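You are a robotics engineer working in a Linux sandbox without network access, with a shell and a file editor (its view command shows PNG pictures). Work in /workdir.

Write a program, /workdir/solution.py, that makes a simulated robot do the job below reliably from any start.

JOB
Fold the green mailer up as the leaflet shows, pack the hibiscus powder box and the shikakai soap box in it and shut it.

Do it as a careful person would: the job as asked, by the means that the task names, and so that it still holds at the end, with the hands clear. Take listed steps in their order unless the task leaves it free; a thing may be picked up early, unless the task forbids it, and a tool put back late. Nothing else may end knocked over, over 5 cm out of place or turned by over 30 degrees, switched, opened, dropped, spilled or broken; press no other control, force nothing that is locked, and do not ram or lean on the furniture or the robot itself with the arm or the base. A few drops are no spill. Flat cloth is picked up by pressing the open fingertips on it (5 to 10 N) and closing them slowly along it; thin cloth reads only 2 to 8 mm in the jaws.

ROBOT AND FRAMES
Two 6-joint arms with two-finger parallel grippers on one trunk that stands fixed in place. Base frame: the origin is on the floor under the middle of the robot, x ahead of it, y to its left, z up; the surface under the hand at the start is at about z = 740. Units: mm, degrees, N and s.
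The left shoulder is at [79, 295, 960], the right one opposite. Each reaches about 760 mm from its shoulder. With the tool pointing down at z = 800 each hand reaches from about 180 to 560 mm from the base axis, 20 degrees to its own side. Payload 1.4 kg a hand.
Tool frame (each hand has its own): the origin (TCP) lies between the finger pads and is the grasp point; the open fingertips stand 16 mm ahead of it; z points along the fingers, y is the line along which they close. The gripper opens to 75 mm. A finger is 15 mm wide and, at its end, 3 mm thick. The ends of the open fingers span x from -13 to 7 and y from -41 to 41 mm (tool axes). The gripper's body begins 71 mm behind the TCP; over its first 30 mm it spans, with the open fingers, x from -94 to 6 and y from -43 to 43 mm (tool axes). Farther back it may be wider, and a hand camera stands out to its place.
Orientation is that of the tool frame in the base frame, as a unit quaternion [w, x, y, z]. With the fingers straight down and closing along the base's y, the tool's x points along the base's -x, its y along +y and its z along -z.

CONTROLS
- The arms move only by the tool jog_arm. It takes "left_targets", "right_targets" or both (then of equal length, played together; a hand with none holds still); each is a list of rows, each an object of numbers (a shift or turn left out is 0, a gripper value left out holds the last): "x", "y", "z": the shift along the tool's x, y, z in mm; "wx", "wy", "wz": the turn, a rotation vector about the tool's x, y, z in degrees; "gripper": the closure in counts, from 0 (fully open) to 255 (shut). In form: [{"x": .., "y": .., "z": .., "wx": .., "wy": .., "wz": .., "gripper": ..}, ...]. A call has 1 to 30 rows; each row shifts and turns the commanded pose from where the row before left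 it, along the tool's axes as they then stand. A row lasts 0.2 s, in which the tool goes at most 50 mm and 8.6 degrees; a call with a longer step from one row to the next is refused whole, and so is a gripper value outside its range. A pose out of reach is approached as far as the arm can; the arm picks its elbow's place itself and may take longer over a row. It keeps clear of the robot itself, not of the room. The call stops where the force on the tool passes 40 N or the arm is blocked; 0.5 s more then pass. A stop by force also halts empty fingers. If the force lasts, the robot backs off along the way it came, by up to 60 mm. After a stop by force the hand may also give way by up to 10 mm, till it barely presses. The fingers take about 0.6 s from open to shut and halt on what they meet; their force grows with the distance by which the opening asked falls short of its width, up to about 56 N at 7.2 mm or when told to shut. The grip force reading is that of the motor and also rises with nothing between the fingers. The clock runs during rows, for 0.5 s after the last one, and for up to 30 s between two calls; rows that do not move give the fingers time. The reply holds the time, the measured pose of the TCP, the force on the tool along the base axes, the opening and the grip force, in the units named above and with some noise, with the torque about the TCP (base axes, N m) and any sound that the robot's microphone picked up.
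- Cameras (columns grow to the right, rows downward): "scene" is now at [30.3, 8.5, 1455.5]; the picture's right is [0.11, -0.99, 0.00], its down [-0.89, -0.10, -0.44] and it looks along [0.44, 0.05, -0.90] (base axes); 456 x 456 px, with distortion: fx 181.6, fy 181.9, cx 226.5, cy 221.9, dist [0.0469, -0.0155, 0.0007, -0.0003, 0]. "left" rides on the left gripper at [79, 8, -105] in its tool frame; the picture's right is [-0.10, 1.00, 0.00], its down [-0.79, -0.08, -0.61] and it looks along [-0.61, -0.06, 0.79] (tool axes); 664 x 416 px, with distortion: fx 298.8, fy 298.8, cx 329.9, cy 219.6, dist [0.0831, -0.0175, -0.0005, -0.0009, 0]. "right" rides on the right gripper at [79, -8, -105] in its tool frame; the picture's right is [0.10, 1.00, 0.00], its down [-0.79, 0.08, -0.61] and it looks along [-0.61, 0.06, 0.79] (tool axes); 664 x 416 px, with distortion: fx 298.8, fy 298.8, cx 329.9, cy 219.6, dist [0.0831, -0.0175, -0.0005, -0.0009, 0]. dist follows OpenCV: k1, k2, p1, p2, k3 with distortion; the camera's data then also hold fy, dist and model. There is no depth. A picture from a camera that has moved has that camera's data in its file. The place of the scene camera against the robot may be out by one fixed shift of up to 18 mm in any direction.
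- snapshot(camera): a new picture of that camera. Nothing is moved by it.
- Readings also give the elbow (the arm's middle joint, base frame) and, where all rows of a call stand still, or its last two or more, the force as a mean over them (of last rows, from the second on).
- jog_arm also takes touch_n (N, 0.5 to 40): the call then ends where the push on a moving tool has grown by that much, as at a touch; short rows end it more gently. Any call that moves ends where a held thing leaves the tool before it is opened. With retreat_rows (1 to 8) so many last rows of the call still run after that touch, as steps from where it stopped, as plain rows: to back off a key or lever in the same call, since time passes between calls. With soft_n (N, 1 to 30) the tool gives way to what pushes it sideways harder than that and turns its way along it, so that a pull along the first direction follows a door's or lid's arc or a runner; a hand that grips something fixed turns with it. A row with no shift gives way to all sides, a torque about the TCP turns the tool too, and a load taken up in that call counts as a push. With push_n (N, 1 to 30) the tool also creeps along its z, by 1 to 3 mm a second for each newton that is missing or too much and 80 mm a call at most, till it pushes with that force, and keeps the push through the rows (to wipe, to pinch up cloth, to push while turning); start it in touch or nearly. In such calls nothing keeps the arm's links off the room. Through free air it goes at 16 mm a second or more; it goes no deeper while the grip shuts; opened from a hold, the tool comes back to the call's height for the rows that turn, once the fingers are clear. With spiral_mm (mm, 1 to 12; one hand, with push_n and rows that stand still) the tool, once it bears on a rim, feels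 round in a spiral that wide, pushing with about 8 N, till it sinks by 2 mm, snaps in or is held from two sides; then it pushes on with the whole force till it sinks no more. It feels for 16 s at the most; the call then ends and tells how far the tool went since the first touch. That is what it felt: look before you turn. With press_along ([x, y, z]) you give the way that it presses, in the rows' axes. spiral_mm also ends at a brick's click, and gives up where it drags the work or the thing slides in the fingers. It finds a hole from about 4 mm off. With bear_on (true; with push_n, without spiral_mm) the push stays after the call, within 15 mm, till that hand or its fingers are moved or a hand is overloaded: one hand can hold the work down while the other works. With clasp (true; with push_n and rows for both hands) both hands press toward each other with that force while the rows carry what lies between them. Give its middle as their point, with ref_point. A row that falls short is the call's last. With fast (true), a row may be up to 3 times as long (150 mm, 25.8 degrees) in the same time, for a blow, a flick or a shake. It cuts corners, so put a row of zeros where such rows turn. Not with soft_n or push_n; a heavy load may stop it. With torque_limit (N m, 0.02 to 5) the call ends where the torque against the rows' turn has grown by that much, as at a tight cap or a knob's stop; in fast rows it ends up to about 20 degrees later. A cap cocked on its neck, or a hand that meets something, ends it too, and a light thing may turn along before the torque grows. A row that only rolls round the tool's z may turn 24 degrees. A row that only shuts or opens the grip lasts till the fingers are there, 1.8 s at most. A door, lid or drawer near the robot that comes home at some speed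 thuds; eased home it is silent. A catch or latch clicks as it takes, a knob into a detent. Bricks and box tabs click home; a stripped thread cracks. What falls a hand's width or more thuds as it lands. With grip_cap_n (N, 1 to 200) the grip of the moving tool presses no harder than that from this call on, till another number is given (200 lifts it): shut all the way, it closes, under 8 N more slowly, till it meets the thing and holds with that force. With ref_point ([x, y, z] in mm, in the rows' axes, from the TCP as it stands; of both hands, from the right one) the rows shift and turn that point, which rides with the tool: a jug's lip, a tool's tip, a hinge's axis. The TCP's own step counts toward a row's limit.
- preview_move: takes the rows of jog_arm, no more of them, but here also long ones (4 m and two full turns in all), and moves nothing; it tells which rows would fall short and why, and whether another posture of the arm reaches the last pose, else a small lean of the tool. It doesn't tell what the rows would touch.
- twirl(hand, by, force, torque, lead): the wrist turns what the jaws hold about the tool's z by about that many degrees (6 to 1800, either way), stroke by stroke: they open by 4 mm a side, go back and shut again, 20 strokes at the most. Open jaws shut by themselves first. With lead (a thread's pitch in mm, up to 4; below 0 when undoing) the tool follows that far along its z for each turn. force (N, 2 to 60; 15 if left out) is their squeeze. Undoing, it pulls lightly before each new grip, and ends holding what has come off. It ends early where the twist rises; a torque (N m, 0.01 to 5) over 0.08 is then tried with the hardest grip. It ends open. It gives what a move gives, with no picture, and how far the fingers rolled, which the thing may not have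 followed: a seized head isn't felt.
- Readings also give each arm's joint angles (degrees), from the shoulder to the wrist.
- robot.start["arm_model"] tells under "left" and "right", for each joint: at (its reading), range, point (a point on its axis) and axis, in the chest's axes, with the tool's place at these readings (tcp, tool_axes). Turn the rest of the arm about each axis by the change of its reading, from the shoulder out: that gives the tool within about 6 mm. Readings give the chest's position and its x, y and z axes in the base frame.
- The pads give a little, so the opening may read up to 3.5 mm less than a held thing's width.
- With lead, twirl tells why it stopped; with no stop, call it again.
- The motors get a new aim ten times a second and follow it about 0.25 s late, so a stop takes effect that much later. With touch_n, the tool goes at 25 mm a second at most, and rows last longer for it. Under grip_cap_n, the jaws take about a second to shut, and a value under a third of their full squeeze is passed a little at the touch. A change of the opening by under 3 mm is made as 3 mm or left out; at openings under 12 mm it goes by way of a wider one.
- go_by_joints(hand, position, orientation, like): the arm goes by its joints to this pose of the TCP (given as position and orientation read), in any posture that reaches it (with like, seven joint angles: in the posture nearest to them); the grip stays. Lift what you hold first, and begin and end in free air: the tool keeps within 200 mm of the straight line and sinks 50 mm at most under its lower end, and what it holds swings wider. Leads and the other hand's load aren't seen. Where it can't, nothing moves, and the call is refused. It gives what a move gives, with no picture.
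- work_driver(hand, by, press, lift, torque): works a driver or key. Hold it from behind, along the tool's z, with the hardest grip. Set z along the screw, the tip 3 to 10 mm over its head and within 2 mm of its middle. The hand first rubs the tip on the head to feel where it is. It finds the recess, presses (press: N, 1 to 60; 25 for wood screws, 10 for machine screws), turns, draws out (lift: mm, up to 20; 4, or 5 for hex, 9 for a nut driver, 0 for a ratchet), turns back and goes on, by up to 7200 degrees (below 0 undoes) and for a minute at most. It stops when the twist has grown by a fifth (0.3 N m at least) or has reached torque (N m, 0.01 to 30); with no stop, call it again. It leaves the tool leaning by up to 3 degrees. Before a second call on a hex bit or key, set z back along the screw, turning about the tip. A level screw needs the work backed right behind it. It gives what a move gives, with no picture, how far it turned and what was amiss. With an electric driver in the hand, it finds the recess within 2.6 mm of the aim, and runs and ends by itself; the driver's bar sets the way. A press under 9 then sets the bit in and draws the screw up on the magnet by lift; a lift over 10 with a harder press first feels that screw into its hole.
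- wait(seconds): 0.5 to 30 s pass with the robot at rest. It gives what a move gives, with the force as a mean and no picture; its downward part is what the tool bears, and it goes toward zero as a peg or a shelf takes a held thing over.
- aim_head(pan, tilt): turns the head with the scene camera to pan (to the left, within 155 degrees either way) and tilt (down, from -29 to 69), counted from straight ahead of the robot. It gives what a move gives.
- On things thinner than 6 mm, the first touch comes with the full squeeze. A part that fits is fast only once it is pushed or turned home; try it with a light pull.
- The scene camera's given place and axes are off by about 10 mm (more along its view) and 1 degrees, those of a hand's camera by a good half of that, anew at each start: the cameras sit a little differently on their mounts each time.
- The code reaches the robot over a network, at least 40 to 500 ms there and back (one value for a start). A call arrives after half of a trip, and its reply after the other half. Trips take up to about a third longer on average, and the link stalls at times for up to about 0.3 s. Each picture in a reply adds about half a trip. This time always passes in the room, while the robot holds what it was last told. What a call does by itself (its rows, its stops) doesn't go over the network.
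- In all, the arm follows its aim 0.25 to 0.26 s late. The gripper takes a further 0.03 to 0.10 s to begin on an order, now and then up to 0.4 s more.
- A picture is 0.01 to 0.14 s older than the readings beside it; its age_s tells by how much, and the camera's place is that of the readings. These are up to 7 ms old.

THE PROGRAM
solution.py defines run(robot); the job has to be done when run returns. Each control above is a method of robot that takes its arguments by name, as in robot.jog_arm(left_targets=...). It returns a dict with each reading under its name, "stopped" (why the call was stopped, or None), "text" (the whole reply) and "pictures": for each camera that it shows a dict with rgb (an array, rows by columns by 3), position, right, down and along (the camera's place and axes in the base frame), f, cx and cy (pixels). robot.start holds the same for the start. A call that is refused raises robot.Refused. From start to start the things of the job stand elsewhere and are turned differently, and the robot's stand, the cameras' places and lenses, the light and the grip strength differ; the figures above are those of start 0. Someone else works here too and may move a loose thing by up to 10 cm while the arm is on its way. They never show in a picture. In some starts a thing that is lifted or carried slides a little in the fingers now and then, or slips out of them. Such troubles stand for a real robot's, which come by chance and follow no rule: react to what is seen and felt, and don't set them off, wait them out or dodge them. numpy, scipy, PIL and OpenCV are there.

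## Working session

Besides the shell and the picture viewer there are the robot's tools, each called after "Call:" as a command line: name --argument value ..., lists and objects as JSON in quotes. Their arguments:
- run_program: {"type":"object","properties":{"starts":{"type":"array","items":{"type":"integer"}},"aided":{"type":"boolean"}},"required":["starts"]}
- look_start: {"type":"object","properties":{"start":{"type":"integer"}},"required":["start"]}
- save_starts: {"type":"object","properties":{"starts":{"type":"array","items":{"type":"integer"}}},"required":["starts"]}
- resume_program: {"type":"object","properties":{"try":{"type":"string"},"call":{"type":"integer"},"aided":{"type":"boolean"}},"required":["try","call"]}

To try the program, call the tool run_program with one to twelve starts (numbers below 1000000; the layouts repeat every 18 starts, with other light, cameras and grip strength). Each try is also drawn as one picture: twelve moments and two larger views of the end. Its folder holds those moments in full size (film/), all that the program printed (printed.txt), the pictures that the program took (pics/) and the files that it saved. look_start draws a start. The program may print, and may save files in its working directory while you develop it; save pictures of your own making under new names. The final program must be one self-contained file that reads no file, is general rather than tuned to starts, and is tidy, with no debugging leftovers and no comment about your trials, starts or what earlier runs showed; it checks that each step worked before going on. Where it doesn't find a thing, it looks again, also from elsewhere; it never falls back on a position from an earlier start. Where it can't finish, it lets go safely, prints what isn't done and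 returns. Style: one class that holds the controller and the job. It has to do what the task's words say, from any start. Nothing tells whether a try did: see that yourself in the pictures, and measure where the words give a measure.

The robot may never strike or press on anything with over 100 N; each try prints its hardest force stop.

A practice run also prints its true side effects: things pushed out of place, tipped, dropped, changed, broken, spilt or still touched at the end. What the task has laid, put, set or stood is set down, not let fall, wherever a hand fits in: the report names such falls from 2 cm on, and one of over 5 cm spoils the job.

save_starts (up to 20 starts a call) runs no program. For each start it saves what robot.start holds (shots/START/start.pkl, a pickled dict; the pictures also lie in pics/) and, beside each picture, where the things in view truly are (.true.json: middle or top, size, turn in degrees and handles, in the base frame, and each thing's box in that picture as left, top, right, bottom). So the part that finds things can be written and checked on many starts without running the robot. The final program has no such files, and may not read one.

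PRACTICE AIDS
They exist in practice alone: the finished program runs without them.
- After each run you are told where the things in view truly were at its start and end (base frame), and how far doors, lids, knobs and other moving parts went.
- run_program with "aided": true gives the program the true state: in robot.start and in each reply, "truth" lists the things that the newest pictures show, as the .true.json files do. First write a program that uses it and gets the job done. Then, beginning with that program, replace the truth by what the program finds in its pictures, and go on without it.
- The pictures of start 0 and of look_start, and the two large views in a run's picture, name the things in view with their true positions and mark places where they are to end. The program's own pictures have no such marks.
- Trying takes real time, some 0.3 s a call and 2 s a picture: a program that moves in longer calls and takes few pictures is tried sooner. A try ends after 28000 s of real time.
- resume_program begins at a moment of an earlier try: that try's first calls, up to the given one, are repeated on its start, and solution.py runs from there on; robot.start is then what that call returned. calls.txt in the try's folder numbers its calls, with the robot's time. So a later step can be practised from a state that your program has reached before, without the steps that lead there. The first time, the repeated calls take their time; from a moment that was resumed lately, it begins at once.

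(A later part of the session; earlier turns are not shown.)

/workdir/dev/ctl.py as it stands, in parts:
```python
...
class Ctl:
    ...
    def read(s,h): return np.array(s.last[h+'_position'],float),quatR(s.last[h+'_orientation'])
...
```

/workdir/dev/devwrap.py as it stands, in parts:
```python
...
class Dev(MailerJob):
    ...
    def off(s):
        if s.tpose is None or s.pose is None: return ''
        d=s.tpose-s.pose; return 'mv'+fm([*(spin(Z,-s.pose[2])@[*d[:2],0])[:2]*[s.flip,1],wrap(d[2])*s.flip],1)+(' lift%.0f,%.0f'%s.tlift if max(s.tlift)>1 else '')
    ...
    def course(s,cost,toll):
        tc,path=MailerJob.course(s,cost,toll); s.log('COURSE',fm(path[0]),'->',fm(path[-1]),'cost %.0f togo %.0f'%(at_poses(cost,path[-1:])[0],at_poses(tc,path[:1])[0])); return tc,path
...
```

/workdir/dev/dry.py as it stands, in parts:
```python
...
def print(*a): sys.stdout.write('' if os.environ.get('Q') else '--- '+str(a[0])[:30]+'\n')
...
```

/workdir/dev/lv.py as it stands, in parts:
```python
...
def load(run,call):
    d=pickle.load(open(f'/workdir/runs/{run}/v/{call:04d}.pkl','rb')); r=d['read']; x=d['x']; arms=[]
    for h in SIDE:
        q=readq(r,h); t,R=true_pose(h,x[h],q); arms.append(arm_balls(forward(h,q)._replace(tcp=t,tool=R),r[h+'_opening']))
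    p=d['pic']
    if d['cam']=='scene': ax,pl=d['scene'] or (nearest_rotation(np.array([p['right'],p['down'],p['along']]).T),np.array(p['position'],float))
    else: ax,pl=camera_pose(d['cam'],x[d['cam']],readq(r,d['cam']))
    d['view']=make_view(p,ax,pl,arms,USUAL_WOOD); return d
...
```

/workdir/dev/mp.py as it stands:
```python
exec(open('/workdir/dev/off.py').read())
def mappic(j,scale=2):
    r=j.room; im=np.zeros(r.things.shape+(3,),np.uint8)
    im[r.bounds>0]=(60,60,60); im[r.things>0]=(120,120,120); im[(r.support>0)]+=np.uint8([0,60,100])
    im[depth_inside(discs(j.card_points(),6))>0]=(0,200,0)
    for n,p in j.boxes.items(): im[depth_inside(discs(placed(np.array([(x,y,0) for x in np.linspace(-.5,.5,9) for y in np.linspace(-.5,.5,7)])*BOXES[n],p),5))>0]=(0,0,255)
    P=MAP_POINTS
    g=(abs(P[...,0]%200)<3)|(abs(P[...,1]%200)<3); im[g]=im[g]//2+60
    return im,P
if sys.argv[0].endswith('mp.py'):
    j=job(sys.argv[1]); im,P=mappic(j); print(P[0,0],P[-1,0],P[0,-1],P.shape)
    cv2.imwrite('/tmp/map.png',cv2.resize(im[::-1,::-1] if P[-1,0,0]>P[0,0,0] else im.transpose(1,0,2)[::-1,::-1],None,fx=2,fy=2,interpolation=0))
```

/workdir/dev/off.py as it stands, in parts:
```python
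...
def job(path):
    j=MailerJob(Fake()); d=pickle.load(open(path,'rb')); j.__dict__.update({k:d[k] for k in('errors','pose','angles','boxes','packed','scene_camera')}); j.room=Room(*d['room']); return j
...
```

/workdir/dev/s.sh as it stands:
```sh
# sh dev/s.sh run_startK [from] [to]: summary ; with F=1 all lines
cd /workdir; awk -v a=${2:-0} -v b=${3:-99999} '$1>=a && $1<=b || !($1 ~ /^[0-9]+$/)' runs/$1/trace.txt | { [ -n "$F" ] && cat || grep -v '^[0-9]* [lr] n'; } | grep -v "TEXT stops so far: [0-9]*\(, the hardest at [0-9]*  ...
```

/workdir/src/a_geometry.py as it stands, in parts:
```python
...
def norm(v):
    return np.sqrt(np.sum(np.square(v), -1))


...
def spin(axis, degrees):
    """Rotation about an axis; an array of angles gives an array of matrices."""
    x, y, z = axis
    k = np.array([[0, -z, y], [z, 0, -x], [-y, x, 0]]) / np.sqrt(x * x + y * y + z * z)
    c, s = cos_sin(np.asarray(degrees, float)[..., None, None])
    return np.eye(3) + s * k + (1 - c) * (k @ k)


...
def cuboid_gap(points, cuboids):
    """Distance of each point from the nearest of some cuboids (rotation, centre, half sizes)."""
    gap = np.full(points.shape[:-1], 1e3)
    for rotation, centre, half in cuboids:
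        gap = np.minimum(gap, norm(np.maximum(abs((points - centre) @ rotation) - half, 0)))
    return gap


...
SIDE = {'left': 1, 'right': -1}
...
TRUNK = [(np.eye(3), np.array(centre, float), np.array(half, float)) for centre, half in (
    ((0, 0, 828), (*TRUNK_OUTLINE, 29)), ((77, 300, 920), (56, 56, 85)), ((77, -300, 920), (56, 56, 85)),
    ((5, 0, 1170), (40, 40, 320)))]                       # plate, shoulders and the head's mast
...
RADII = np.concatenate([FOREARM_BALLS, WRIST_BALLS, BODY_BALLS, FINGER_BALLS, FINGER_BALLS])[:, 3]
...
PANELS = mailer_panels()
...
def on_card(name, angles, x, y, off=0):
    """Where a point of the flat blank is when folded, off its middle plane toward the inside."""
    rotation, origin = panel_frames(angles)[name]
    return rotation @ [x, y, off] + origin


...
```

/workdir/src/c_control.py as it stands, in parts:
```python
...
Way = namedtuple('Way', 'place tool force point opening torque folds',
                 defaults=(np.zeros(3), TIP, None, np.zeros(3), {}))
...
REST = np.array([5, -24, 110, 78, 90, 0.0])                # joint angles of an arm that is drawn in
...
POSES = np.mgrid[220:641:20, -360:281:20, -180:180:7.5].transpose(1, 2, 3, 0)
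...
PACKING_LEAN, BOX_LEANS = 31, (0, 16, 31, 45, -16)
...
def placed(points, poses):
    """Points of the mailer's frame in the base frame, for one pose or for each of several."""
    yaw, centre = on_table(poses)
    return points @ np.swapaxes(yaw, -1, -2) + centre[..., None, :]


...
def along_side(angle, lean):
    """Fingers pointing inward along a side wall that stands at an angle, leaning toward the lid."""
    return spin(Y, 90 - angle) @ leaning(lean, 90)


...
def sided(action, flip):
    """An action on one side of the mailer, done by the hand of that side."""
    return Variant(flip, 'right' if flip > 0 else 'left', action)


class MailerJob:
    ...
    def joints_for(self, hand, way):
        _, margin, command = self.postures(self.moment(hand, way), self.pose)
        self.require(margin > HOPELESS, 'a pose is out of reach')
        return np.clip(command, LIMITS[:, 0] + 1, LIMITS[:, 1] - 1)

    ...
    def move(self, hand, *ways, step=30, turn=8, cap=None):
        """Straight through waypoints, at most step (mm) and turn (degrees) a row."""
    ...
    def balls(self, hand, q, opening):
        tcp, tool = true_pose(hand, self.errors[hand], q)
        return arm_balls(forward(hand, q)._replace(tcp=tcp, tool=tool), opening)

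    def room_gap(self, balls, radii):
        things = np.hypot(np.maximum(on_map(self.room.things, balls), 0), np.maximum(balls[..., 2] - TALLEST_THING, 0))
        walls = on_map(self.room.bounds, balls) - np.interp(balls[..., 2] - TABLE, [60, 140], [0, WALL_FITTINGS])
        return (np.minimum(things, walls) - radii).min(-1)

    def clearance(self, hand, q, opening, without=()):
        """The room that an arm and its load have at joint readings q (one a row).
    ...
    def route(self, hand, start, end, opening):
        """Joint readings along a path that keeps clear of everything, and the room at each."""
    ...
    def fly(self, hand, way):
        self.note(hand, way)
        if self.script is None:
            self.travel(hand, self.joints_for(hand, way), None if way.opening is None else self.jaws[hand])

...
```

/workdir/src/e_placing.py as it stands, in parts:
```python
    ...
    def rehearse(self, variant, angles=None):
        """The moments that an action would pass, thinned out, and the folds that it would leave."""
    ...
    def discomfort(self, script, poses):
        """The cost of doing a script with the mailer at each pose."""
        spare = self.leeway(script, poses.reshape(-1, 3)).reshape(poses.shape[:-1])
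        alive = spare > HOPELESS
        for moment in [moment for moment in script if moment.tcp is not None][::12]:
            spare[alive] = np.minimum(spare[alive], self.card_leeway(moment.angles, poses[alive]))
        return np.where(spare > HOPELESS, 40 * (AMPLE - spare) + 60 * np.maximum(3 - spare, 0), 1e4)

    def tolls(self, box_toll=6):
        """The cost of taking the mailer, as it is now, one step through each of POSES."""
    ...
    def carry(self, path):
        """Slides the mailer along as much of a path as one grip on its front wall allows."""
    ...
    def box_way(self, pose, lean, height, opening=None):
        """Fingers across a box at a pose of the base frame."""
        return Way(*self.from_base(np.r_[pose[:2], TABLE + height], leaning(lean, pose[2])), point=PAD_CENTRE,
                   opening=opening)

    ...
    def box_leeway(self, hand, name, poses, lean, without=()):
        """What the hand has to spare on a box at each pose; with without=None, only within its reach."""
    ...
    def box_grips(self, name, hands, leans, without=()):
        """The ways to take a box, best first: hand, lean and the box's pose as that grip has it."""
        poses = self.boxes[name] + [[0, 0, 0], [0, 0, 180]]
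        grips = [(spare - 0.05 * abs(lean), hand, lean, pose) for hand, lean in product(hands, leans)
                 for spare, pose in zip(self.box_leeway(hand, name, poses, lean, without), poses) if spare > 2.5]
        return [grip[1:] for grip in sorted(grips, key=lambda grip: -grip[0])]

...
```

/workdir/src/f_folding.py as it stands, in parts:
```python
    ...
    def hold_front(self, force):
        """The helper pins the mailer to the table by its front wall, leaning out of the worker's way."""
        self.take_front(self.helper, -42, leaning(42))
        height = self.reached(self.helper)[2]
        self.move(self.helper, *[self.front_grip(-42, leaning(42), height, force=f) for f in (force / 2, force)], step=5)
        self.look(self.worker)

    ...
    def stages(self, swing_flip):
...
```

```bash
cd /workdir; cat > /tmp/t3.py <<'EOF'
exec(open('/workdir/dev/mp.py').read())
def nudge(j,tilt,lean,x0,y0):
    def behind(angle, off=8, x=x0, up=0):
        return Way(on_card('back', {'back': angle}, x, y0, -off) + up * Z, along_side(tilt, lean), opening=0)
    hand=j.worker; start=72
    j.fly(hand, behind(start, 22, 165, 20)); j.move(hand, behind(start, 22)); j.move(hand, behind(start), behind(88), behind(99), step=6)
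    j.move(hand, behind(90), behind(83), behind(78), step=4); j.move(hand, behind(78, 20), behind(78, 20, 165, 20))
A0={'front':87,'back':72,'back earR':87,'back earL':87,'front earR':93,'front earL':93}
for k in (41,47,43,40,48,52):
    j=job(glob.glob(f'runs/088_start{k}/state_*.pkl')[0]); A={**j.angles,**A0}; P=POSES.reshape(-1,3)
    for flip in (1,-1):
        base=j.discomfort(j.rehearse(sided(j.fold_side,flip),A)[0],P); ok=base<1e4; out=['side %.0f/%d'%(base.min(),(base<=300).sum())]
        for prm in ((30,10,105,186),(30,25,118,186),(50,20,112,186),(30,35,122,175),(15,30,120,175)):
            def act(): j.hold_front(18); nudge(j,*prm)
            c=np.maximum(j.discomfort(j.rehearse(sided(act,flip),A)[0],P[ok]),base[ok]); out.append('%.0f/%d'%(c.min(),(c<=300).sum()))
        print('L%d'%(k%18),flip,' | '.join(out),flush=True)
EOF
python3 /tmp/t3.py
```

```text
L5 1 side 0/27 | 681/0 | 118/8 | 0/21 | 0/25 | 0/18
L5 -1 side 2/12 | 233/1 | 41/8 | 2/10 | 2/12 | 2/10
L11 1 side 0/75 | 0/20 | 0/57 | 0/49 | 0/73 | 0/67
L11 -1 side 0/56 | 260/2 | 0/22 | 165/4 | 0/41 | 0/36
L7 1 side 0/98 | 169/3 | 0/52 | 0/64 | 0/84 | 0/69
L7 -1 side 0/97 | 0/43 | 0/79 | 0/65 | 0/91 | 0/88
L4 1 side 0/101 | 120/8 | 21/67 | 0/77 | 0/97 | 0/87
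L4 -1 side 0/67 | 0/29 | 0/54 | 0/38 | 0/62 | 0/61
L12 1 side 0/101 | 318/0 | 0/48 | 0/61 | 0/79 | 0/64
L12 -1 side 0/87 | 0/39 | 0/75 | 0/58 | 0/83 | 0/81
L16 1 side 0/49 | 586/0 | 198/5 | 5/24 | 0/34 | 100/21
L16 -1 side 0/66 | 0/29 | 0/58 | 0/44 | 0/64 | 0/64
```

```bash
cd /workdir; sh dev/s.sh 089_start59 140 330 | cut -c1-140
```

```text
140 COURSE 348,-137,98 -> 340,-60,8 cost 0 togo 92
140 > drag
151 GLANCE 326,-118,95 mv-0.9,-3.8,0.0
151 COURSE 326,-118,95 -> 340,-60,8 cost 0 togo 87
151 > drag
161 GLANCE 326,-118,95 mv-0.9,-3.9,0.0
161 COURSE 326,-118,95 -> 340,-60,8 cost 0 togo 87
161 > drag
170 GLANCE 324,-119,95 mv-0.6,-3.8,-0.3
170 COURSE 324,-119,95 -> 340,-60,8 cost 0 togo 87
170 > drag
180 GLANCE 323,-119,95 mv-1.3,-3.9,-0.4
180 COURSE 323,-119,95 -> 340,-60,8 cost 0 togo 87
180 > drag
186 TEXT stopped in row 6 (right hand): the force on the tool passed its limit at 40 N (the readings are from after the stop); the commanded
186 SETBACK stopped in row 6 (right hand): the force on the tool passed its limit at 40 N (the readings are from after the stop); the comman
186 > recover
194 LOOK 0.78 5s 324,-119,96 mv-0.2,-2.1,0.3 
195 COURSE 324,-119,96 -> 340,-60,8 cost 0 togo 87
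195 > drag
207 GLANCE 320,-124,94 mv-1.2,-3.6,0.6
207 COURSE 320,-124,94 -> 340,-60,8 cost 0 togo 86
207 > drag
218 GLANCE 346,-112,92 mv-0.6,-3.9,-0.2
218 COURSE 346,-112,92 -> 340,-60,8 cost 0 togo 84
218 > drag
227 GLANCE 345,-114,92 mv-0.9,-3.8,0.4
227 COURSE 345,-114,92 -> 340,-60,8 cost 0 togo 84
227 > drag
235 GLANCE 344,-118,91 mv-0.9,-3.7,0.2
235 COURSE 344,-118,91 -> 340,-60,8 cost 0 togo 83
235 > drag
244 GLANCE 343,-125,89 mv-0.4,-3.0,0.6
244 COURSE 343,-125,89 -> 340,-60,8 cost 0 togo 83
244 > drag
255 GLANCE 343,-125,89 mv-0.7,-3.3,-0.3
255 COURSE 343,-125,89 -> 340,-60,8 cost 0 togo 83
255 > drag
266 GLANCE 343,-126,89 mv-0.6,-3.4,-0.3
266 COURSE 343,-126,89 -> 340,-60,8 cost 0 togo 83
266 > drag
275 GLANCE 343,-126,89 mv-0.5,-3.5,-0.1
275 COURSE 343,-126,89 -> 340,-60,8 cost 0 togo 83
275 > drag
286 GLANCE 342,-128,89 mv-0.3,-3.6,0.1
286 COURSE 342,-128,89 -> 340,-60,8 cost 0 togo 83
286 > drag
297 GLANCE 342,-129,89 mv-0.2,-3.2,0.3
297 COURSE 342,-129,89 -> 340,-60,8 cost 0 togo 83
297 > drag
307 GLANCE 342,-130,88 mv-0.3,-3.3,0.5
307 COURSE 342,-130,88 -> 340,-60,8 cost 0 togo 84
307 > drag
318 GLANCE 342,-129,89 mv0.1,-3.4,0.4
318 COURSE 342,-129,89 -> 340,-60,8 cost 0 togo 82
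318 > drag
329 GLANCE 375,-112,77 mv-0.0,-3.2,0.2
329 COURSE 375,-112,77 -> 340,-60,8 cost 0 togo 76
329 > drag
```

```bash
cd /workdir; F=1 sh dev/s.sh 089_start59 140 186 | grep -v " fly " | cut -c1-140; sh dev/s.sh 089_start59 40 140 | cut -c1-140;  sh dev/s.sh 089_start59 330 620 | grep -v "> drag\|COURSE" | cut -c1-140
```

```text
140 r n8 g-328,135,65 e-1,1,-3 F-1,-1,-2 op59.0/0 mv0.1,-3.2,-0.1   
140 COURSE 348,-137,98 -> 340,-60,8 cost 0 togo 92
140 > drag
141 r n30 g-194,-0,56 e-0,-0,3 F0,1,0 op0.0/44 mv0.1,-3.2,-0.1   
143 r n2 g-194,-0,10 e0,2,3 F0,0,1 op0.0/45 mv0.1,-3.2,-0.1   
144 r n1 g-194,-0,10 e1,2,-1 F1,2,0 op0.0/44 mv0.1,-3.2,-0.1   
145 r n1 g-194,-0,10 e-1,-1,-1 F-0,1,0 op0.0/44 mv0.1,-3.2,-0.1   
146 r n1 g-194,-0,10 e-0,-1,-1 F-0,1,0 op0.0/45 mv0.1,-3.2,-0.1   
147 r n3 g-194,-0,1 e0,-2,3 F0,-1,9 op0.0/44 mv0.1,-3.2,-0.1   
148 r n8 g-153,69,1 e-4,-24,3 F-3,-6,6 op0.0/45 mv19.9,15.2,-3.1   
149 r n4 g-158,45,59 e-3,-3,-4 F0,-0,-1 op0.0/44 mv19.9,15.2,-3.1   
151 GLANCE 326,-118,95 mv-0.9,-3.8,0.0
151 COURSE 326,-118,95 -> 340,-60,8 cost 0 togo 87
151 > drag
152 r n8 g-194,0,56 e1,-0,0 F1,-1,1 op0.0/44 mv-0.9,-3.8,0.0   
154 r n2 g-194,0,10 e1,-2,2 F-0,1,0 op0.0/45 mv-0.9,-3.8,0.0   
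155 r n1 g-194,0,10 e-0,-0,1 F-0,-0,0 op0.0/45 mv-0.9,-3.8,0.0   
156 r n1 g-194,0,10 e0,-0,0 F0,1,1 op0.0/45 mv-0.9,-3.8,0.0   
157 r n3 g-194,0,1 e0,-0,3 F-0,-1,9 op0.0/44 mv-0.9,-3.8,0.0   
158 r n6 g-173,40,1 e-12,-28,3 F-3,-7,7 op0.0/45 mv-0.9,-3.8,0.0   
159 r n5 g-185,12,59 e-2,0,-2 F-1,-0,-2 op0.0/45 mv-0.9,-3.8,0.0   
161 GLANCE 326,-118,95 mv-0.9,-3.9,0.0
161 COURSE 326,-118,95 -> 340,-60,8 cost 0 togo 87
161 > drag
162 r n8 g-194,0,56 e4,-1,0 F-0,-1,1 op0.0/44 mv-0.9,-3.9,0.0   
164 r n2 g-194,0,10 e2,-0,2 F1,4,2 op0.0/44 mv-0.9,-3.9,0.0   
165 r n1 g-194,0,10 e-0,-0,0 F1,-3,-1 op0.0/44 mv-0.9,-3.9,0.0   
166 r n3 g-194,0,1 e-1,-1,2 F0,-1,10 op0.0/45 mv-0.9,-3.9,0.0   
167 r n6 g-173,40,1 e-10,-23,3 F-2,-6,8 op0.0/44 mv-0.7,-1.9,0.0   
168 r n4 g-183,17,60 e-2,1,-3 F-1,-1,-2 op0.0/45 mv-0.7,-1.9,0.0   
170 GLANCE 324,-119,95 mv-0.6,-3.8,-0.3
170 COURSE 324,-119,95 -> 340,-60,8 cost 0 togo 87
170 > drag
171 r n8 g-194,-0,56 e1,-2,4 F-1,0,0 op0.0/45 mv-0.6,-3.8,-0.3   
173 r n2 g-194,-0,10 e0,-2,3 F-0,1,1 op0.0/44 mv-0.6,-3.8,-0.3   
174 r n1 g-194,-0,10 e1,-1,-0 F-1,-0,1 op0.0/44 mv-0.6,-3.8,-0.3   
175 r n1 g-194,-0,10 e-0,0,-0 F1,-1,-1 op0.0/44 mv-0.6,-3.8,-0.3   
176 r n3 g-194,-0,1 e-1,-1,2 F1,-1,10 op0.0/44 mv-0.6,-3.8,-0.3   
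177 r n6 g-173,40,1 e-11,-28,4 F-1,-6,6 op0.0/44 mv-0.5,-2.8,-0.3   
178 r n5 g-185,12,60 e-5,4,-4 F-0,1,-2 op0.0/44 mv-1.5,-2.7,-0.3   
180 GLANCE 323,-119,95 mv-1.3,-3.9,-0.4
180 COURSE 323,-119,95 -> 340,-60,8 cost 0 togo 87
180 > drag
181 r n8 g-194,-0,56 e-1,-3,5 F-0,-0,0 op0.0/44 mv-1.3,-3.9,-0.4   
183 r n2 g-194,-0,10 e-1,-3,5 F-0,1,2 op0.0/44 mv-1.3,-3.9,-0.4   
184 r n1 g-194,-0,10 e0,0,-1 F0,-0,0 op0.0/44 mv-1.3,-3.9,-0.4   
185 r n3 g-194,-0,1 e1,-0,3 F-0,1,10 op0.0/44 mv-1.3,-3.9,-0.4   
186 TEXT stopped in row 6 (right hand): the force on the tool passed its limit at 40 N (the readings are from after the stop); the commanded
186 SETBACK stopped in row 6 (right hand): the force on the tool passed its limit at 40 N (the readings are from after the stop); the comman
186 r n6 g-173,40,1 e-15,-33,4 F-1,-0,2 op0.0/0 mv-0.3,-3.0,0.6   stopped in row 6 (right hand): the force on the tool passed its limit at 4
186 > recover
40 CAL 379,-174,140 mv-1.8,-3.1,0.0 -0.4,0.4,0.4,1.5,-0.9,-1.0,0.0,0.0,0.3,4.8,2.1,-0.3,-0.2,-0.6,-11.8,3.0,12.5,-0.2,0.7,-0.3 -0.2,-0.6,-0.
40 SAVE the front wall is not up t62 real49
41 COURSE 379,-174,140 -> 340,-60,8 cost 0 togo 240
41 > park hibiscus powder box
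43 BOX hibi 560,14,111 true 564,13,749,111,0
44 > pick left hibiscus powder box 560,14,291
55 > put left hibiscus powder box 540,100,40
59 COURSE 379,-174,140 -> 340,-60,8 cost 0 togo 235
59 > park shikakai soap box
61 BOX shik 401,108,17 true 405,106,749,-162,0
62 > pick right shikakai soap box 401,108,17
71 > put right shikakai soap box 620,-120,20
77 COURSE 379,-174,140 -> 340,-60,8 cost 0 togo 220
77 > drag
88 GLANCE 317,-133,128 mv-3.0,-3.3,0.4
88 COURSE 317,-133,128 -> 340,-60,8 cost 0 togo 118
88 > drag
97 GLANCE 382,-122,108 mv-1.1,-3.1,-0.2
97 COURSE 382,-122,108 -> 340,-60,8 cost 0 togo 100
97 > drag
108 GLANCE 347,-135,98 mv-1.3,-3.9,-0.1
108 COURSE 347,-135,98 -> 340,-60,8 cost 0 togo 90
108 > park hibiscus powder box
110 BOX hibi 545,106,39 true 546,101,749,-141,0
111 > pick right hibiscus powder box 545,106,39
114 SETBACK the hibiscus powder box was moved
114 > recover
121 LOOK 0.83 5s 348,-137,98 mv0.1,-3.2,-0.1 
122 COURSE 348,-137,98 -> 340,-60,8 cost 0 togo 99
122 > park hibiscus powder box
124 BOX hibi 469,109,32 true 472,109,749,-147,0
126 > pick right hibiscus powder box 469,109,32
135 > put right hibiscus powder box 260,-480,-100
140 COURSE 348,-137,98 -> 340,-60,8 cost 0 togo 92
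140 > drag
339 GLANCE 336,-152,60 mv2.2,-3.6,-0.3
348 GLANCE 336,-153,60 mv1.7,-4.1,0.0
358 GLANCE 335,-156,59 mv1.9,-3.9,-0.4
369 GLANCE 332,-162,58 mv2.5,-3.7,0.0
378 GLANCE 326,-175,55 mv2.1,-4.0,0.2
378 > recover
384 LOOK 0.77 4s 328,-175,55 mv0.6,-2.5,0.1 
397 GLANCE 348,-162,51 mv2.6,-3.1,0.3
408 GLANCE 319,-142,42 mv2.2,-3.8,0.1
418 GLANCE 342,-137,36 mv2.5,-3.8,0.6
427 GLANCE 365,-92,31 mv2.4,-3.6,0.0
438 GLANCE 345,-55,20 mv2.1,-3.7,-0.1
449 GLANCE 341,-60,18 mv2.7,-3.9,-0.4
458 GLANCE 342,-70,15 mv2.8,-3.3,0.3
467 GLANCE 343,-60,14 mv2.7,-4.4,0.1
467 PREP front wall is  343,-60,14 1 right leeway 10 80s
467 SAVE prepared t739 real466
471 LOOK 0.78 4s 343,-63,14 mv3.3,-2.2,0.2 
471 > pry front
487 LOOK 0.83 5s 341,-59,14 mv3.2,-3.2,-0.2 f=8
487 > take_edge front
507 LOOK 0.87 4s 339,-59,14 mv4.4,-1.1,-0.0 f=86 feR=-8 feL=-9
507 SAVE the lid is not lifted t872 real553
508 > park shikakai soap box
510 BOX shik 622,-119,20 true 626,-117,749,-160,0
512 > pick right shikakai soap box 622,-119,20
521 > put right shikakai soap box 360,-400,-100
527 > carry
542 LOOK 0.93 5s 419,-135,0 mv2.5,-0.3,-0.3 f=87 feR=-9 feL=-8
542 PREP lid is not lif 419,-135,0 -1 right leeway 14 38s
542 SAVE prepared t942 real591
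542 > lift_wing
546 LOOK 0.90 4s 417,-135,0 mv-3.6,-0.5,0.3 f=87 feR=-8 feL=-9
546 > pry wingR
564 LOOK 0.92 4s 417,-136,0 mv-2.9,0.9,-0.5 f=86 feR=-8 feL=-9 wL=13
568 LOOK 0.90 4s 417,-136,0 mv-3.2,1.4,-0.6 f=87 feR=-12/-9 feL=-9 wL=13
568 SAVE the back wall is not up t992 real620
569 > park shikakai soap box
571 BOX shik 364,-395,81 true 366,-392,749,81,0
573 > pick right shikakai soap box 364,-395,81
580 > put right shikakai soap box 220,-360,-60
585 > carry
585 SETBACK there is no free way for the arm
585 > recover
593 LOOK 0.84 5s 417,-135,1 mv2.6,-0.0,0.5 f=87 feR=-8 feL=-9 wL=13
594 > park hibiscus powder box
596 BOX hibi 260,-482,80 true 266,-477,749,80,0
598 > pick right hibiscus powder box 260,-482,260
607 > put right hibiscus powder box 300,-460,-80
613 > park shikakai soap box
615 BOX shik 221,-361,120 true 225,-359,749,-60,0
616 > carry
```

```bash
cd /workdir; cat dev/mp.py; ls runs/089_start59/*.pkl; ls runs/089_start59/pics | sed -n '30,50p' | tr '\n' ' '
```

```text
exec(open('/workdir/dev/off.py').read())
def mappic(j,scale=2):
    r=j.room; im=np.zeros(r.things.shape+(3,),np.uint8)
    im[r.bounds>0]=(60,60,60); im[r.things>0]=(120,120,120); im[(r.support>0)]+=np.uint8([0,60,100])
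    im[depth_inside(discs(j.card_points(),6))>0]=(0,200,0)
    for n,p in j.boxes.items(): im[depth_inside(discs(placed(np.array([(x,y,0) for x in np.linspace(-.5,.5,9) for y in np.linspace(-.5,.5,7)])*BOXES[n],p),5))>0]=(0,0,255)
    P=MAP_POINTS
    g=(abs(P[...,0]%200)<3)|(abs(P[...,1]%200)<3); im[g]=im[g]//2+60
    return im,P
if sys.argv[0].endswith('mp.py'):
    j=job(sys.argv[1]); im,P=mappic(j); print(P[0,0],P[-1,0],P[0,-1],P.shape)
    cv2.imwrite('/tmp/map.png',cv2.resize(im[::-1,::-1] if P[-1,0,0]>P[0,0,0] else im.transpose(1,0,2)[::-1,::-1],None,fx=2,fy=2,interpolation=0))
runs/089_start59/state_40.pkl
runs/089_start59/state_467.pkl
runs/089_start59/state_507.pkl
runs/089_start59/state_542.pkl
runs/089_start59/state_568.pkl
032_right.png 034_right.json 034_right.png 037_right.json 037_right.png 039_right.json 039_right.png 042_right.json 042_right.png 044_right.json 044_right.png 047_right.json 047_right.png 049_scene.json 049_scene.png 050_scene.json 050_scene.png 053_left.json 053_left.png 058_left.json 058_left.png 
```

```bash
cd /workdir; cat > /tmp/t4.py <<'EOF'
exec(open('/workdir/dev/mp.py').read())
j=job('runs/089_start59/state_40.pkl'); ims=[]
for p in ((326,-118,95),(342,-129,89),(336,-152,60)):
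    j.pose=np.array(p,float); j.boxes={}; im,P=mappic(j)
    sup=np.uint8(j.room.support>0); c=cv2.findContours(sup,cv2.RETR_EXTERNAL,cv2.CHAIN_APPROX_NONE)[0]; cv2.drawContours(im,c,-1,(255,255,255),1)
    im[cuboid_gap(P,TRUNK[:1])<1]=(255,0,255)
    ims.append(cv2.resize(im[20:220,60:280][::-1,::-1],None,fx=2,fy=2,interpolation=0))
import glob
a=cv2.imread(sorted(glob.glob('runs/089_start59/pics/1[56]*_scene.png'))[1]); a=cv2.resize(a[100:300,110:360],None,fx=3,fy=3,interpolation=cv2.INTER_CUBIC)
b=cv2.imread(sorted(glob.glob('runs/089_start59/pics/19*_[lr]*.png'))[0]); b=cv2.resize(b,(570,357))
top=np.hstack(ims); bot=np.zeros((600,1320,3),np.uint8); bot[:,:750]=a; bot[:357,750:]=b
cv2.imwrite('/tmp/m.png',np.vstack([top,bot])); print(TRUNK)
EOF
python3 /tmp/t4.py
```

```text
Traceback (most recent call last):
  File "/tmp/t4.py", line 10, in <module>
    b=cv2.imread(sorted(glob.glob('runs/089_start59/pics/19*_[lr]*.png'))[0]); b=cv2.resize(b,(570,357))
                 ~~~~~~~~~~~~~~~~~~~~~~~~~~~~~~~~~~~~~~~~~~~~~~~~~~~~~~~~^^^
IndexError: list index out of range
```

View /tmp/m.png

```text
The path /tmp/m.png does not exist. Please provide a valid path.
```

```bash
cd /workdir; python3 - <<'EOF'
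s=open('/tmp/t4.py').read()
i=s.index('a=cv2.imread'); k=s.index('top=np')
s=s[:i]+'''ld=lambda n:pickle.load(open(f'runs/089_start59/v/{n:04d}.pkl','rb'))['pic']['rgb'][...,::-1]
a=cv2.resize(ld(161)[120:320,100:350],None,fx=3,fy=3,interpolation=cv2.INTER_CUBIC)
b=cv2.resize(ld(194),(570,357))
'''+s[k:]
open('/tmp/t4.py','w').write(s)
EOF
python3 /tmp/t4.py
```

```text
[(array([[1., 0., 0.],
       [0., 1., 0.],
       [0., 0., 1.]]), array([  0.,   0., 828.]), array([166., 425.,  29.])), (array([[1., 0., 0.],
       [0., 1., 0.],
       [0., 0., 1.]]), array([ 77., 300., 920.]), array([56., 56., 85.])), (array([[1., 0., 0.],
       [0., 1., 0.],
       [0., 0., 1.]]), array([  77., -300.,  920.]), array([56., 56., 85.])), (array([[1., 0., 0.],
       [0., 1., 0.],
       [0., 0., 1.]]), array([   5.,    0., 1170.]), array([ 40.,  40., 320.]))]
```

View /tmp/m.png

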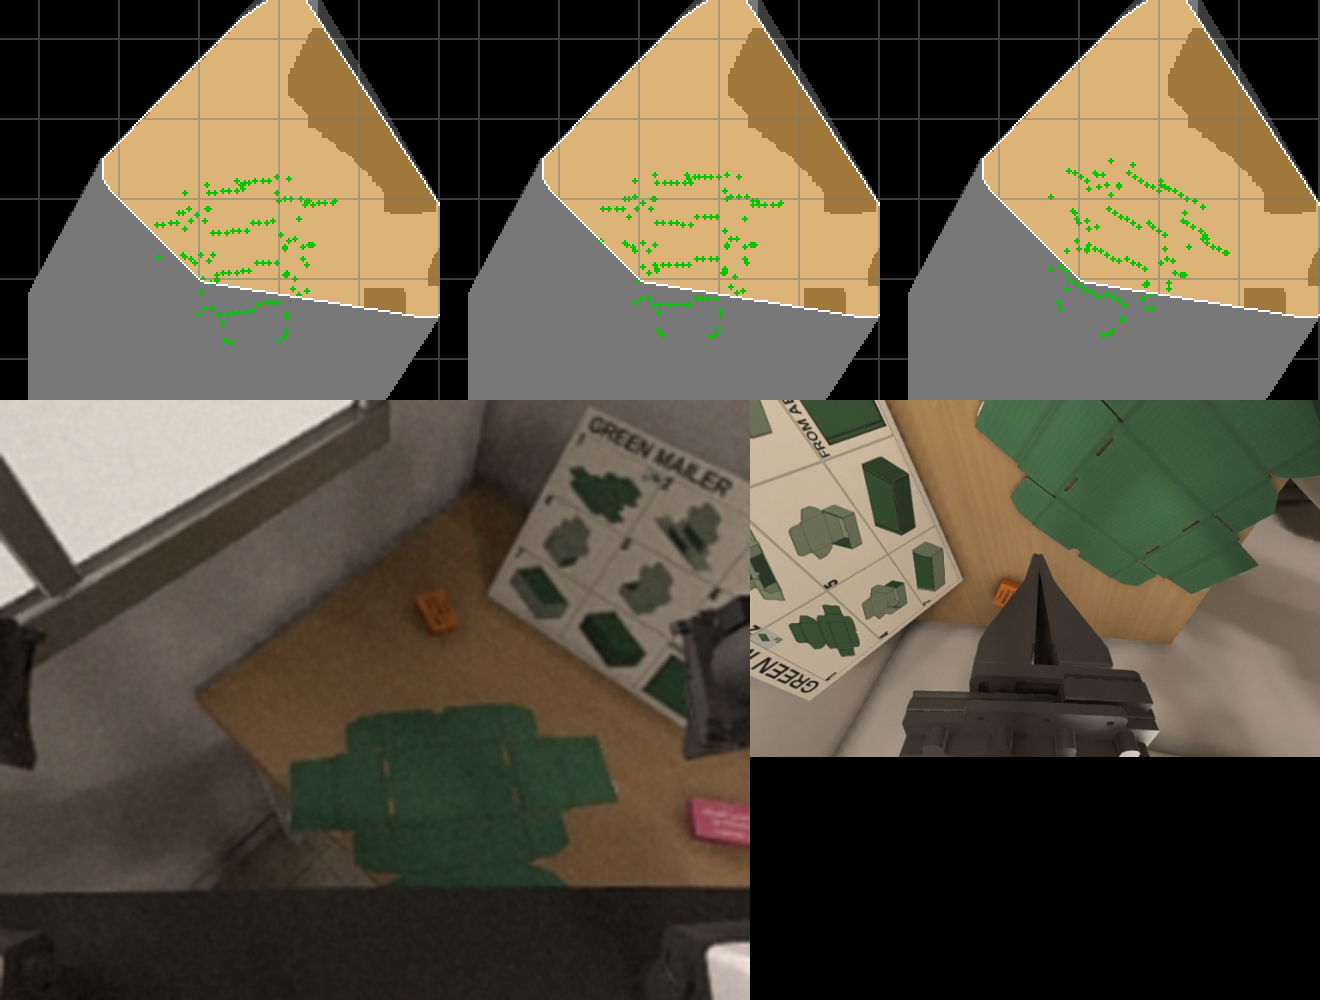

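```bash
cd /workdir; cat > /tmp/t5.py <<'EOF'
exec(open('/workdir/dev/off.py').read())
out=np.concatenate([np.linspace(a,b,20) for p in PANELS.values() for a,b in zip(p.outline,np.roll(p.outline,1,0))]); out=np.c_[out,0*out[:,0]]
for l in open('runs/089_start59/trace.txt'):
    if 'GLANCE' in l:
        w=l.split(); p=np.array(w[2].split(','),float); d=np.array(w[3][2:].split(','),float); p=p+np.r_[(spin(Z,p[2])@[*d[:2],0])[:2],d[2]]
        pts=placed(out,p)[:,:2]; i=norm(pts).argmin(); k=abs(pts).max(1).argmin(); print(w[0],p.round(),'r=%.0f'%norm(pts[i]),pts[i].round(),'sq=%.0f'%abs(pts[k]).max(),end=' | ')
EOF
python3 /tmp/t5.py
```

```text
88 [ 321. -133.  128.] r=142 [142.  12.] sq=129 | 97 [ 385. -122.  108.] r=159 [149. -55.] sq=125 | 108 [ 351. -136.   98.] r=121 [ 70. -98.] sq=93 | 151 [ 330. -119.   95.] r=84 [ 51. -67.] sq=64 | 161 [ 330. -119.   95.] r=84 [ 51. -67.] sq=64 | 170 [ 328. -119.   95.] r=82 [ 50. -66.] sq=63 | 180 [ 327. -120.   95.] r=82 [ 49. -66.] sq=64 | 207 [ 324. -125.   95.] r=84 [ 45. -71.] sq=68 | 218 [ 350. -112.   92.] r=85 [ 69. -50.] sq=63 | 227 [ 349. -115.   92.] r=87 [ 67. -55.] sq=63 | 235 [ 348. -119.   91.] r=86 [ 67. -53.] sq=62 | 244 [ 346. -125.   90.] r=85 [ 67. -52.] sq=62 | 255 [ 346. -126.   89.] r=84 [ 68. -49.] sq=62 | 266 [ 346. -127.   89.] r=84 [ 68. -50.] sq=62 | 275 [ 346. -127.   89.] r=85 [ 69. -50.] sq=63 | 286 [ 346. -128.   89.] r=86 [ 68. -52.] sq=62 | 297 [ 345. -129.   89.] r=86 [ 67. -54.] sq=62 | 307 [ 345. -130.   88.] r=85 [ 68. -52.] sq=62 | 318 [ 345. -129.   89.] r=86 [ 67. -55.] sq=62 | 329 [ 378. -113.   77.] r=108 [106. -23.] sq=91 | 339 [ 340. -152.   60.] r=85 [ 74. -42.] sq=63 | 348 [ 340. -154.   60.] r=86 [ 73. -45.] sq=64 | 358 [ 339. -156.   59.] r=86 [ 72. -47.] sq=64 | 369 [ 336. -162.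   58.] r=86 [ 73. -44.] sq=63 | 378 [ 330. -176.   55.] r=86 [ 70. -50.] sq=62 | 397 [ 352. -162.   51.] r=97 [ 90. -36.] sq=89 | 408 [ 323. -143.   42.] r=84 [84.  9.] sq=83 | 418 [ 346. -139.   37.] r=127 [122.  35.] sq=115 | 427 [369. -94.  31.] r=148 [147.  11.] sq=147 | 438 [348. -58.  20.] r=147 [119. -87.] sq=119 | 449 [345. -63.  18.] r=141 [115. -83.] sq=115 | 458 [346. -72.  15.] r=142 [115. -83.] sq=115 | 467 [347. -64.  14.] r=135 [116. -69.] sq=116 | 
```

```bash
cd /workdir; sed -n '/^def map_room/,$p' src/b_vision.py; F=1 sh dev/s.sh 089_start59 578 636 | cut -c1-120 | grep -v " g-" | head -50; cat > /tmp/t6.py <<'EOF'
exec(open('/workdir/dev/mp.py').read())
j=job('runs/089_start59/state_568.pkl'); j.boxes={'shikakai soap box':np.array([221,-361,120.]),'hibiscus powder box':np.array([300,-460,-80.])}
st=j.stages(-1)[2]; scripts=[j.rehearse(v)[0] for v in st.variants]
F=[j.discomfort(s,POSES) for s in scripts]; tc,path=j.course(np.min(F,0),j.tolls()); print(path)
def tr(hand,end,opening=None):
    print(hand,end,j.clearance(hand,np.array([REST,end]),opening)); 
    q=np.linspace(REST,end,12); print(j.clearance(hand,q,opening))
    legs=j.route(hand,REST,end,opening); print([g.min() for _,g in legs]); sys.exit()
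j.travel=tr; j.carry(path)
EOF
python3 /tmp/t6.py
```

```text
def map_room(scene, close_views, mailer, boxes):
    """Free is the table's top round the mailer where it shows bare, and the air from there to the robot.

    The floor may have the table's hue, so its edge is taken where the brightness steps.
    """
    def bare(view, farthest):
        colour = is_wood(view) | is_green(view) | (view.red > 0.075)
        near = (norm(MAP_POINTS - view.place) < farthest) & ((MAP_POINTS - view.place) @ view.axes[:, 2] > 50)
        return near & at_pixels(colour & (view.hidden == 0), project(view, MAP_POINTS), False)

    def patch(mask, cuts=False):
        mask = (cv2.morphologyEx(np.uint8(mask), cv2.MORPH_CLOSE, np.ones((3, 3))) > cuts) | known
        labels = cv2.connectedComponents(cv2.morphologyEx(mask, cv2.MORPH_OPEN, np.ones((9, 9))))[1]
        return cv2.morphologyEx(np.uint8(labels == on_map(labels, mailer)), cv2.MORPH_CLOSE, np.ones((9, 9))) > 0

    known = np.uint8(discs(np.array([mailer, *boxes]), 45))
    seen = bare(scene, 2000)
    rims = cv2.morphologyEx(cv2.medianBlur(scene.light, 3), cv2.MORPH_GRADIENT, np.ones((3, 3))) > 0.14
    rims &= cv2.dilate(np.uint8(is_green(scene) | (scene.red > 0.2)), np.ones((9, 9))) == 0
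    top = hull_of(patch(seen, at_pixels(rims, project(scene, MAP_POINTS), False))
                  | (depth_inside(hull_of(patch(seen))) > 35))
    free = patch(np.any([seen] + [bare(view, 2 * (view.place[2] - TABLE)) for view in close_views], 0))
    robot = np.all(abs(MAP_POINTS[..., :2]) <= TRUNK_OUTLINE, -1)
    bounds = hull_of(top | free | robot)
    before = hull_of(top | robot) & ~top
    open_air = cv2.morphologyEx(np.uint8(free | before), cv2.MORPH_CLOSE, np.ones((7, 7))) > 0
    return Room(depth_inside(open_air), depth_inside(bounds), depth_inside(top))
580 > put right shikakai soap box 220,-360,-60
585 COURSE 417,-136,0 -> 340,-160,-98 cost 451 togo 560
585 > carry
585 SETBACK there is no free way for the arm
585 > recover
586 r n13 fly 218,-357,865 e6 mv3.2,1.4,0.6   
587 r n17 fly 236,-284,1032 e3 mv3.2,1.4,0.6   
590 l n15 fly 430,69,1008 e5 mv3.2,1.4,0.6   
592 r n7 fly 189,-113,1012 e3 mv3.2,1.4,0.6   
593 LOOK 0.84 5s 417,-135,1 mv2.6,-0.0,0.5 f=87 feR=-8 feL=-9 wL=13
594 COURSE 417,-135,1 -> 300,-140,-105 cost 306 togo 426
594 > park hibiscus powder box
595 r n14 fly 346,-420,910 e1 mv2.6,-0.0,0.5   
596 BOX hibi 260,-482,80 true 266,-477,749,80,0
597 l n16 fly 236,283,1036 e2 mv2.6,-0.0,0.5   
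598 r n10 fly 240,-284,1034 e4 mv2.6,-0.0,0.5   
598 > pick right hibiscus powder box 260,-482,260
607 > put right hibiscus powder box 300,-460,-80
613 COURSE 417,-135,1 -> 300,-140,-105 cost 306 togo 426
613 > park shikakai soap box
614 r n11 fly 359,-319,851 e3 mv2.6,-0.0,0.5   
615 BOX shik 221,-361,120 true 225,-359,749,-60,0
616 r n13 fly 238,-285,1033 e3 mv2.6,-0.0,0.5   
616 > carry
617 r n9 g28,-62,110 e1,-1,0 F-1,-0,0 op32.0/0 mv2.6,-0.0,0.5   
619 r n2 g28,-60,76 e2,-1,3 F1,-1,2 op32.0/0 mv2.6,-0.0,0.5   
620 r n1 g28,-60,76 e-2,-0,-2 F1,1,0 op32.0/0 mv2.6,-0.0,0.5   
621 r n1 g28,-60,76 e1,-1,0 F4,1,-0 op32.0/0 mv2.6,-0.0,0.5   
622 r n1 g28,-60,76 e0,0,-0 F1,0,-0 op32.0/0 mv2.6,-0.0,0.5   
623 r n5 g28,-58,36 e0,-0,3 F1,-0,1 op32.0/0 mv2.6,-0.0,0.5   
624 r n4 g28,-57,36 e-0,1,2 F-1,-1,2 op2.2/58 mv2.6,2.0,0.5   
626 r n37 g28,-57,36 e-4,10,4 F-1,4,3 op2.2/58 mv-4.0,14.0,0.0   
627 r n9 g28,-57,114 e-0,-2,-4 F-0,1,-2 op30.2/0 mv-4.0,14.0,0.0   
628 l n11 fly 249,1,990 e3 mv-4.0,14.0,0.0   
630 r n11 fly 278,-216,939 e1 mv-4.0,14.0,0.0   
631 LOOK 0.93 5s 331,-137,-90 mv-0.5,3.3,-0.1 f=86 feR=-8 feL=-9 wL=12
631 COURSE 331,-137,-90 -> 300,-140,-105 cost 306 togo 336
631 > park shikakai soap box
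632 r n15 fly 321,-338,854 e1 mv-0.5,3.3,-0.1   
633 BOX shik 221,-362,120 true 225,-359,749,-60,0
634 l n11 fly 237,286,1034 e2 mv-0.5,3.3,-0.1   
635 r n12 fly 236,-285,1034 e1 mv-0.5,3.3,-0.1   
635 > pick right shikakai soap box 221,-362,300
635 SETBACK there is no free way for the arm
635 > recover
[[ 416.8 -136.4    0.4]
 [ 400.  -140.    -7.5]
 [ 380.  -140.   -15. ]
 [ 380.  -140.   -22.5]
 [ 380.  -140.   -30. ]
 [ 380.  -140.   -37.5]
 [ 380.  -140.   -45. ]
 [ 360.  -160.   -52.5]
 [ 340.  -160.   -60. ]
 [ 340.  -160.   -67.5]
 [ 340.  -160.   -75. ]
 [ 340.  -160.   -82.5]
 [ 340.  -160.   -90. ]
 [ 340.  -160.   -97.5]]
right [12.3 41.8 73.7 63.9 86.8 10.3] [75.  48.3]
[ 75.   95.6  99.  104.7 112.8 122.8 113.   99.1  78.6  69.9  58.6  48.3]
[np.float64(48.30485780574522)]
```

```bash
cd /workdir; cat > /tmp/t6.py <<'EOF'
exec(open('/workdir/dev/mp.py').read())
j=job('runs/089_start59/state_568.pkl'); j.boxes={'shikakai soap box':np.array([221,-362,120.]),'hibiscus powder box':np.array([300,-460,-80.])}; j.pose=np.array([331,-137,-90.])
n='shikakai soap box'
for hand,lean,pose in j.box_grips(n,SIDE,BOX_LEANS):
    end=j.joints_for(hand,j.box_way(pose,lean,80,75)); q=np.linspace(REST,end,12)
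    print(hand,lean,pose,j.box_leeway(hand,n,pose[None],lean),end,j.clearance(hand,q,75))
    b=j.balls(hand,q,75); g=cuboid_gap(b,TRUNK)-RADII; print('   trunk',g.min(1),g.argmin(1),'room',j.room_gap(b,RADII))
    try: print('   ',[g.min() for _,g in j.route(hand,REST,end,75)])
    except Setback as e: print('   ',e)
EOF
python3 /tmp/t6.py
```

```text
right -16 [ 221. -362.  300.] [3.] [-33.6  14.5 131.6  49.3  82.8  23.9] [ 75.   81.6  68.9  57.3  47.2  39.1  33.7  31.4   4.8 -10.  -10.    0. ]
   trunk [94.1 81.6 68.9 57.3 47.2 39.1 33.7 31.4 32.4 34.3 27.1 14.3] [25 19 19 19 19 19 19 19 19 19 40 42] room [ 75.   90.   84.8  76.5  69.2  59.8  57.6  34.5   4.8 -10.  -10.    0. ]
    there is no free way for the arm
```

```bash
cd /workdir; F=1 sh dev/s.sh 089_start58 733 752 | grep -v " fly " | cut -c1-140; echo; F=1 sh dev/s.sh 089_start58 988 1010 | grep -v " fly " | cut -c1-140; echo;  F=1 sh dev/s.sh 089_start61 351 360 | cut -c1-140; F=1 sh dev/s.sh 089_start61 149 152 | cut -c1-170
```

```text
733 l n11 g163,0,53 e-2,-0,2 F-0,0,0 op71.5/0 mv4.3,1.4,0.1   
734 l n2 g163,0,12 e-1,0,3 F-0,-0,1 op71.5/0 mv4.3,1.4,0.1   
735 l n1 g163,0,12 e-1,0,1 F-1,1,1 op71.5/0 mv4.3,1.4,0.1   
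736 l n1 g163,0,12 e-1,0,1 F-1,-0,1 op71.5/0 mv4.3,1.4,0.1   
737 l n1 g163,0,12 e0,-0,-0 F-3,1,-0 op71.5/0 mv4.3,1.4,0.1   
738 l n18 g163,0,3 e4,-5,-1 F-2,-0,20 op71.3/0 mv4.3,1.4,0.1   
739 l n5 g163,0,3 e4,-4,0 F3,-1,21 op59.9/16 mv4.3,1.4,0.1   
740 l n4 g163,0,3 e4,-5,-0 F2,-3,22 op59.4/12 mv4.3,1.4,0.1   
741 TEXT stopped in row 7 (left hand): the held thing left the tool; the commanded pose is now the measured one
741 SETBACK stopped in row 7 (left hand): the held thing left the tool; the commanded pose is now the measured one
741 l n7 g167,0,3 e-2,6,3 F1,0,-1 op42.6/0 mv7.0,3.8,0.1 lift4,1 wR=1 oR=-4  stopped in row 7 (left hand): the held thing left the tool; the
741 > recover
751 LOOK 0.82 5s 444,-117,-82 mv3.0,0.6,-0.2 f=89 b=87 oR=91 tR=82/75 iR=98/104 beR=90 feR=90 iL=2 beL=89 feL=90 wL=3
752 COURSE 444,-117,-82 -> 444,-117,-82 cost 692 togo 327
752 PREP left side is n 444,-117,-82 -1 left leeway 7 4s
752 SAVE prepared t1708 real1149

988 LOOK 0.76 8s 421,-76,-90 mv2.6,1.0,-0.1 f=89 b=90 oR=91 tR=82/75 iR=98/104 beR=90 feR=90 wR=94 oL=89 tL=82 iL=98 beL=90 feL=90 wL=57
988 > squeeze_flap wingR
989 l n20 g154,45,128 e3,-0,2 F0,-0,0 op48.0/0 mv2.6,1.0,-0.1   
990 l n1 g125,45,128 e1,1,3 F1,-0,1 op48.0/0 mv2.6,1.0,-0.1   
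991 l n1 g125,45,128 e1,0,1 F0,1,0 op48.0/0 mv2.6,1.0,-0.1   
992 l n1 g125,45,128 e0,0,0 F0,0,0 op48.0/0 mv2.6,1.0,-0.1   
993 l n12 g86,41,128 e-10,-6,3 F1,3,0 op54.0/0 mv2.6,1.0,-0.1 wR=101  
994 l n7 g60,40,128 e-6,-4,4 F2,-1,0 op39.1/0 mv2.6,1.0,-0.1 wR=130  
995 l n4 g53,43,128 e-7,-5,3 F2,-1,0 op33.3/0 mv2.6,1.0,-0.1 wR=142  
996 l n7 g50,49,128 e-7,-5,3 F0,0,0 op21.7/1 mv2.6,1.0,-0.1 wR=156  
998 l n11 g66,44,128 e-8,-10,-5 F-0,-1,-0 op54.0/0 mv2.6,1.0,-0.1 wR=116  
999 l n17 g94,41,128 e-17,-10,-4 F-5,1,0 op55.0/6 mv2.6,1.0,-0.1 wR=97  
1000 TEXT stopped in row 2 (left hand): the held thing left the tool; the commanded pose is now the measured one
1000 SETBACK stopped in row 2 (left hand): the held thing left the tool; the commanded pose is now the measured one
1000 l n2 g139,41,128 e-2,-3,-3 F0,-1,-0 op54.0/0 mv11.6,-3.1,-2.1 wR=76  stopped in row 2 (left hand): the held thing left the tool; the co
1000 > recover
1009 LOOK 0.69 5s 420,-68,-88 mv2.8,-0.6,-0.2 f=88 b=89 oR=89 tR=82/74 iR=98/105 beR=90 feR=90 wR=92 [L] wL=76
1010 PREP left wing is n 420,-68,-88 -1 left leeway 14 1s
1010 SAVE prepared t2323 real1640

351 r n6 fly 239,-285,1036 e3 mv-3.7,-13.4,-0.3   
351 > make_way hibiscus powder box
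351 > draw_box hibiscus powder box
352 l n26 g-340,216,73 e1,1,5 F-0,-0,1 op0.0/44 mv3.7,-13.4,0.3   
354 l n2 g-340,216,27 e2,-1,0 F0,-3,1 op0.0/44 mv3.7,-13.4,0.3   
355 l n1 g-340,216,27 e1,1,2 F-1,-0,-1 op0.0/44 mv3.7,-13.4,0.3   
356 l n1 g-340,216,27 e-2,1,1 F0,-0,0 op0.0/44 mv3.7,-13.4,0.3   
357 l n1 g-340,216,27 e-1,1,1 F-0,-0,0 op0.0/44 mv3.7,-13.4,0.3   
358 l n7 g-340,216,18 e-2,3,1 F1,-1,5 op0.0/43 mv3.7,-13.4,0.3   
359 TEXT stopped in row 4 (left hand): the arm was blocked (hand on something outside); the commanded pose is now the measured one
359 SETBACK stopped in row 4 (left hand): the arm was blocked (hand on something outside); the commanded pose is now the measured one
359 l n4 g-332,187,18 e-3,7,9 F-0,0,-0 op0.0/44 mv3.7,-13.4,0.3   stopped in row 4 (left hand): the arm was blocked (hand on something outsi
359 > recover
360 l n13 fly 547,181,789 e9 mv3.7,-13.4,0.3   
149 r n1 g0,257,10 e-2,0,1 F-1,0,-0 op0.0/44 mv13.2,-2.0,-0.4   
150 r n4 g0,257,1 e-2,-1,3 F4,-0,13 op0.0/44 mv13.2,-2.0,-0.4   
151 TEXT right hand out of reach, approached as far as the arm can: row 8 (row 8: the arm would meet the robot's body; short by 3.0 mm and 0.0 degrees)
151 r n8 g73,223,1 e-9,1,3 F-4,3,4 op0.0/43 mv34.3,-24.9,-8.4   
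152 r n4 g64,224,59 e-2,2,-1 F-0,1,-2 op0.0/44 mv34.3,-24.9,-8.4   
```

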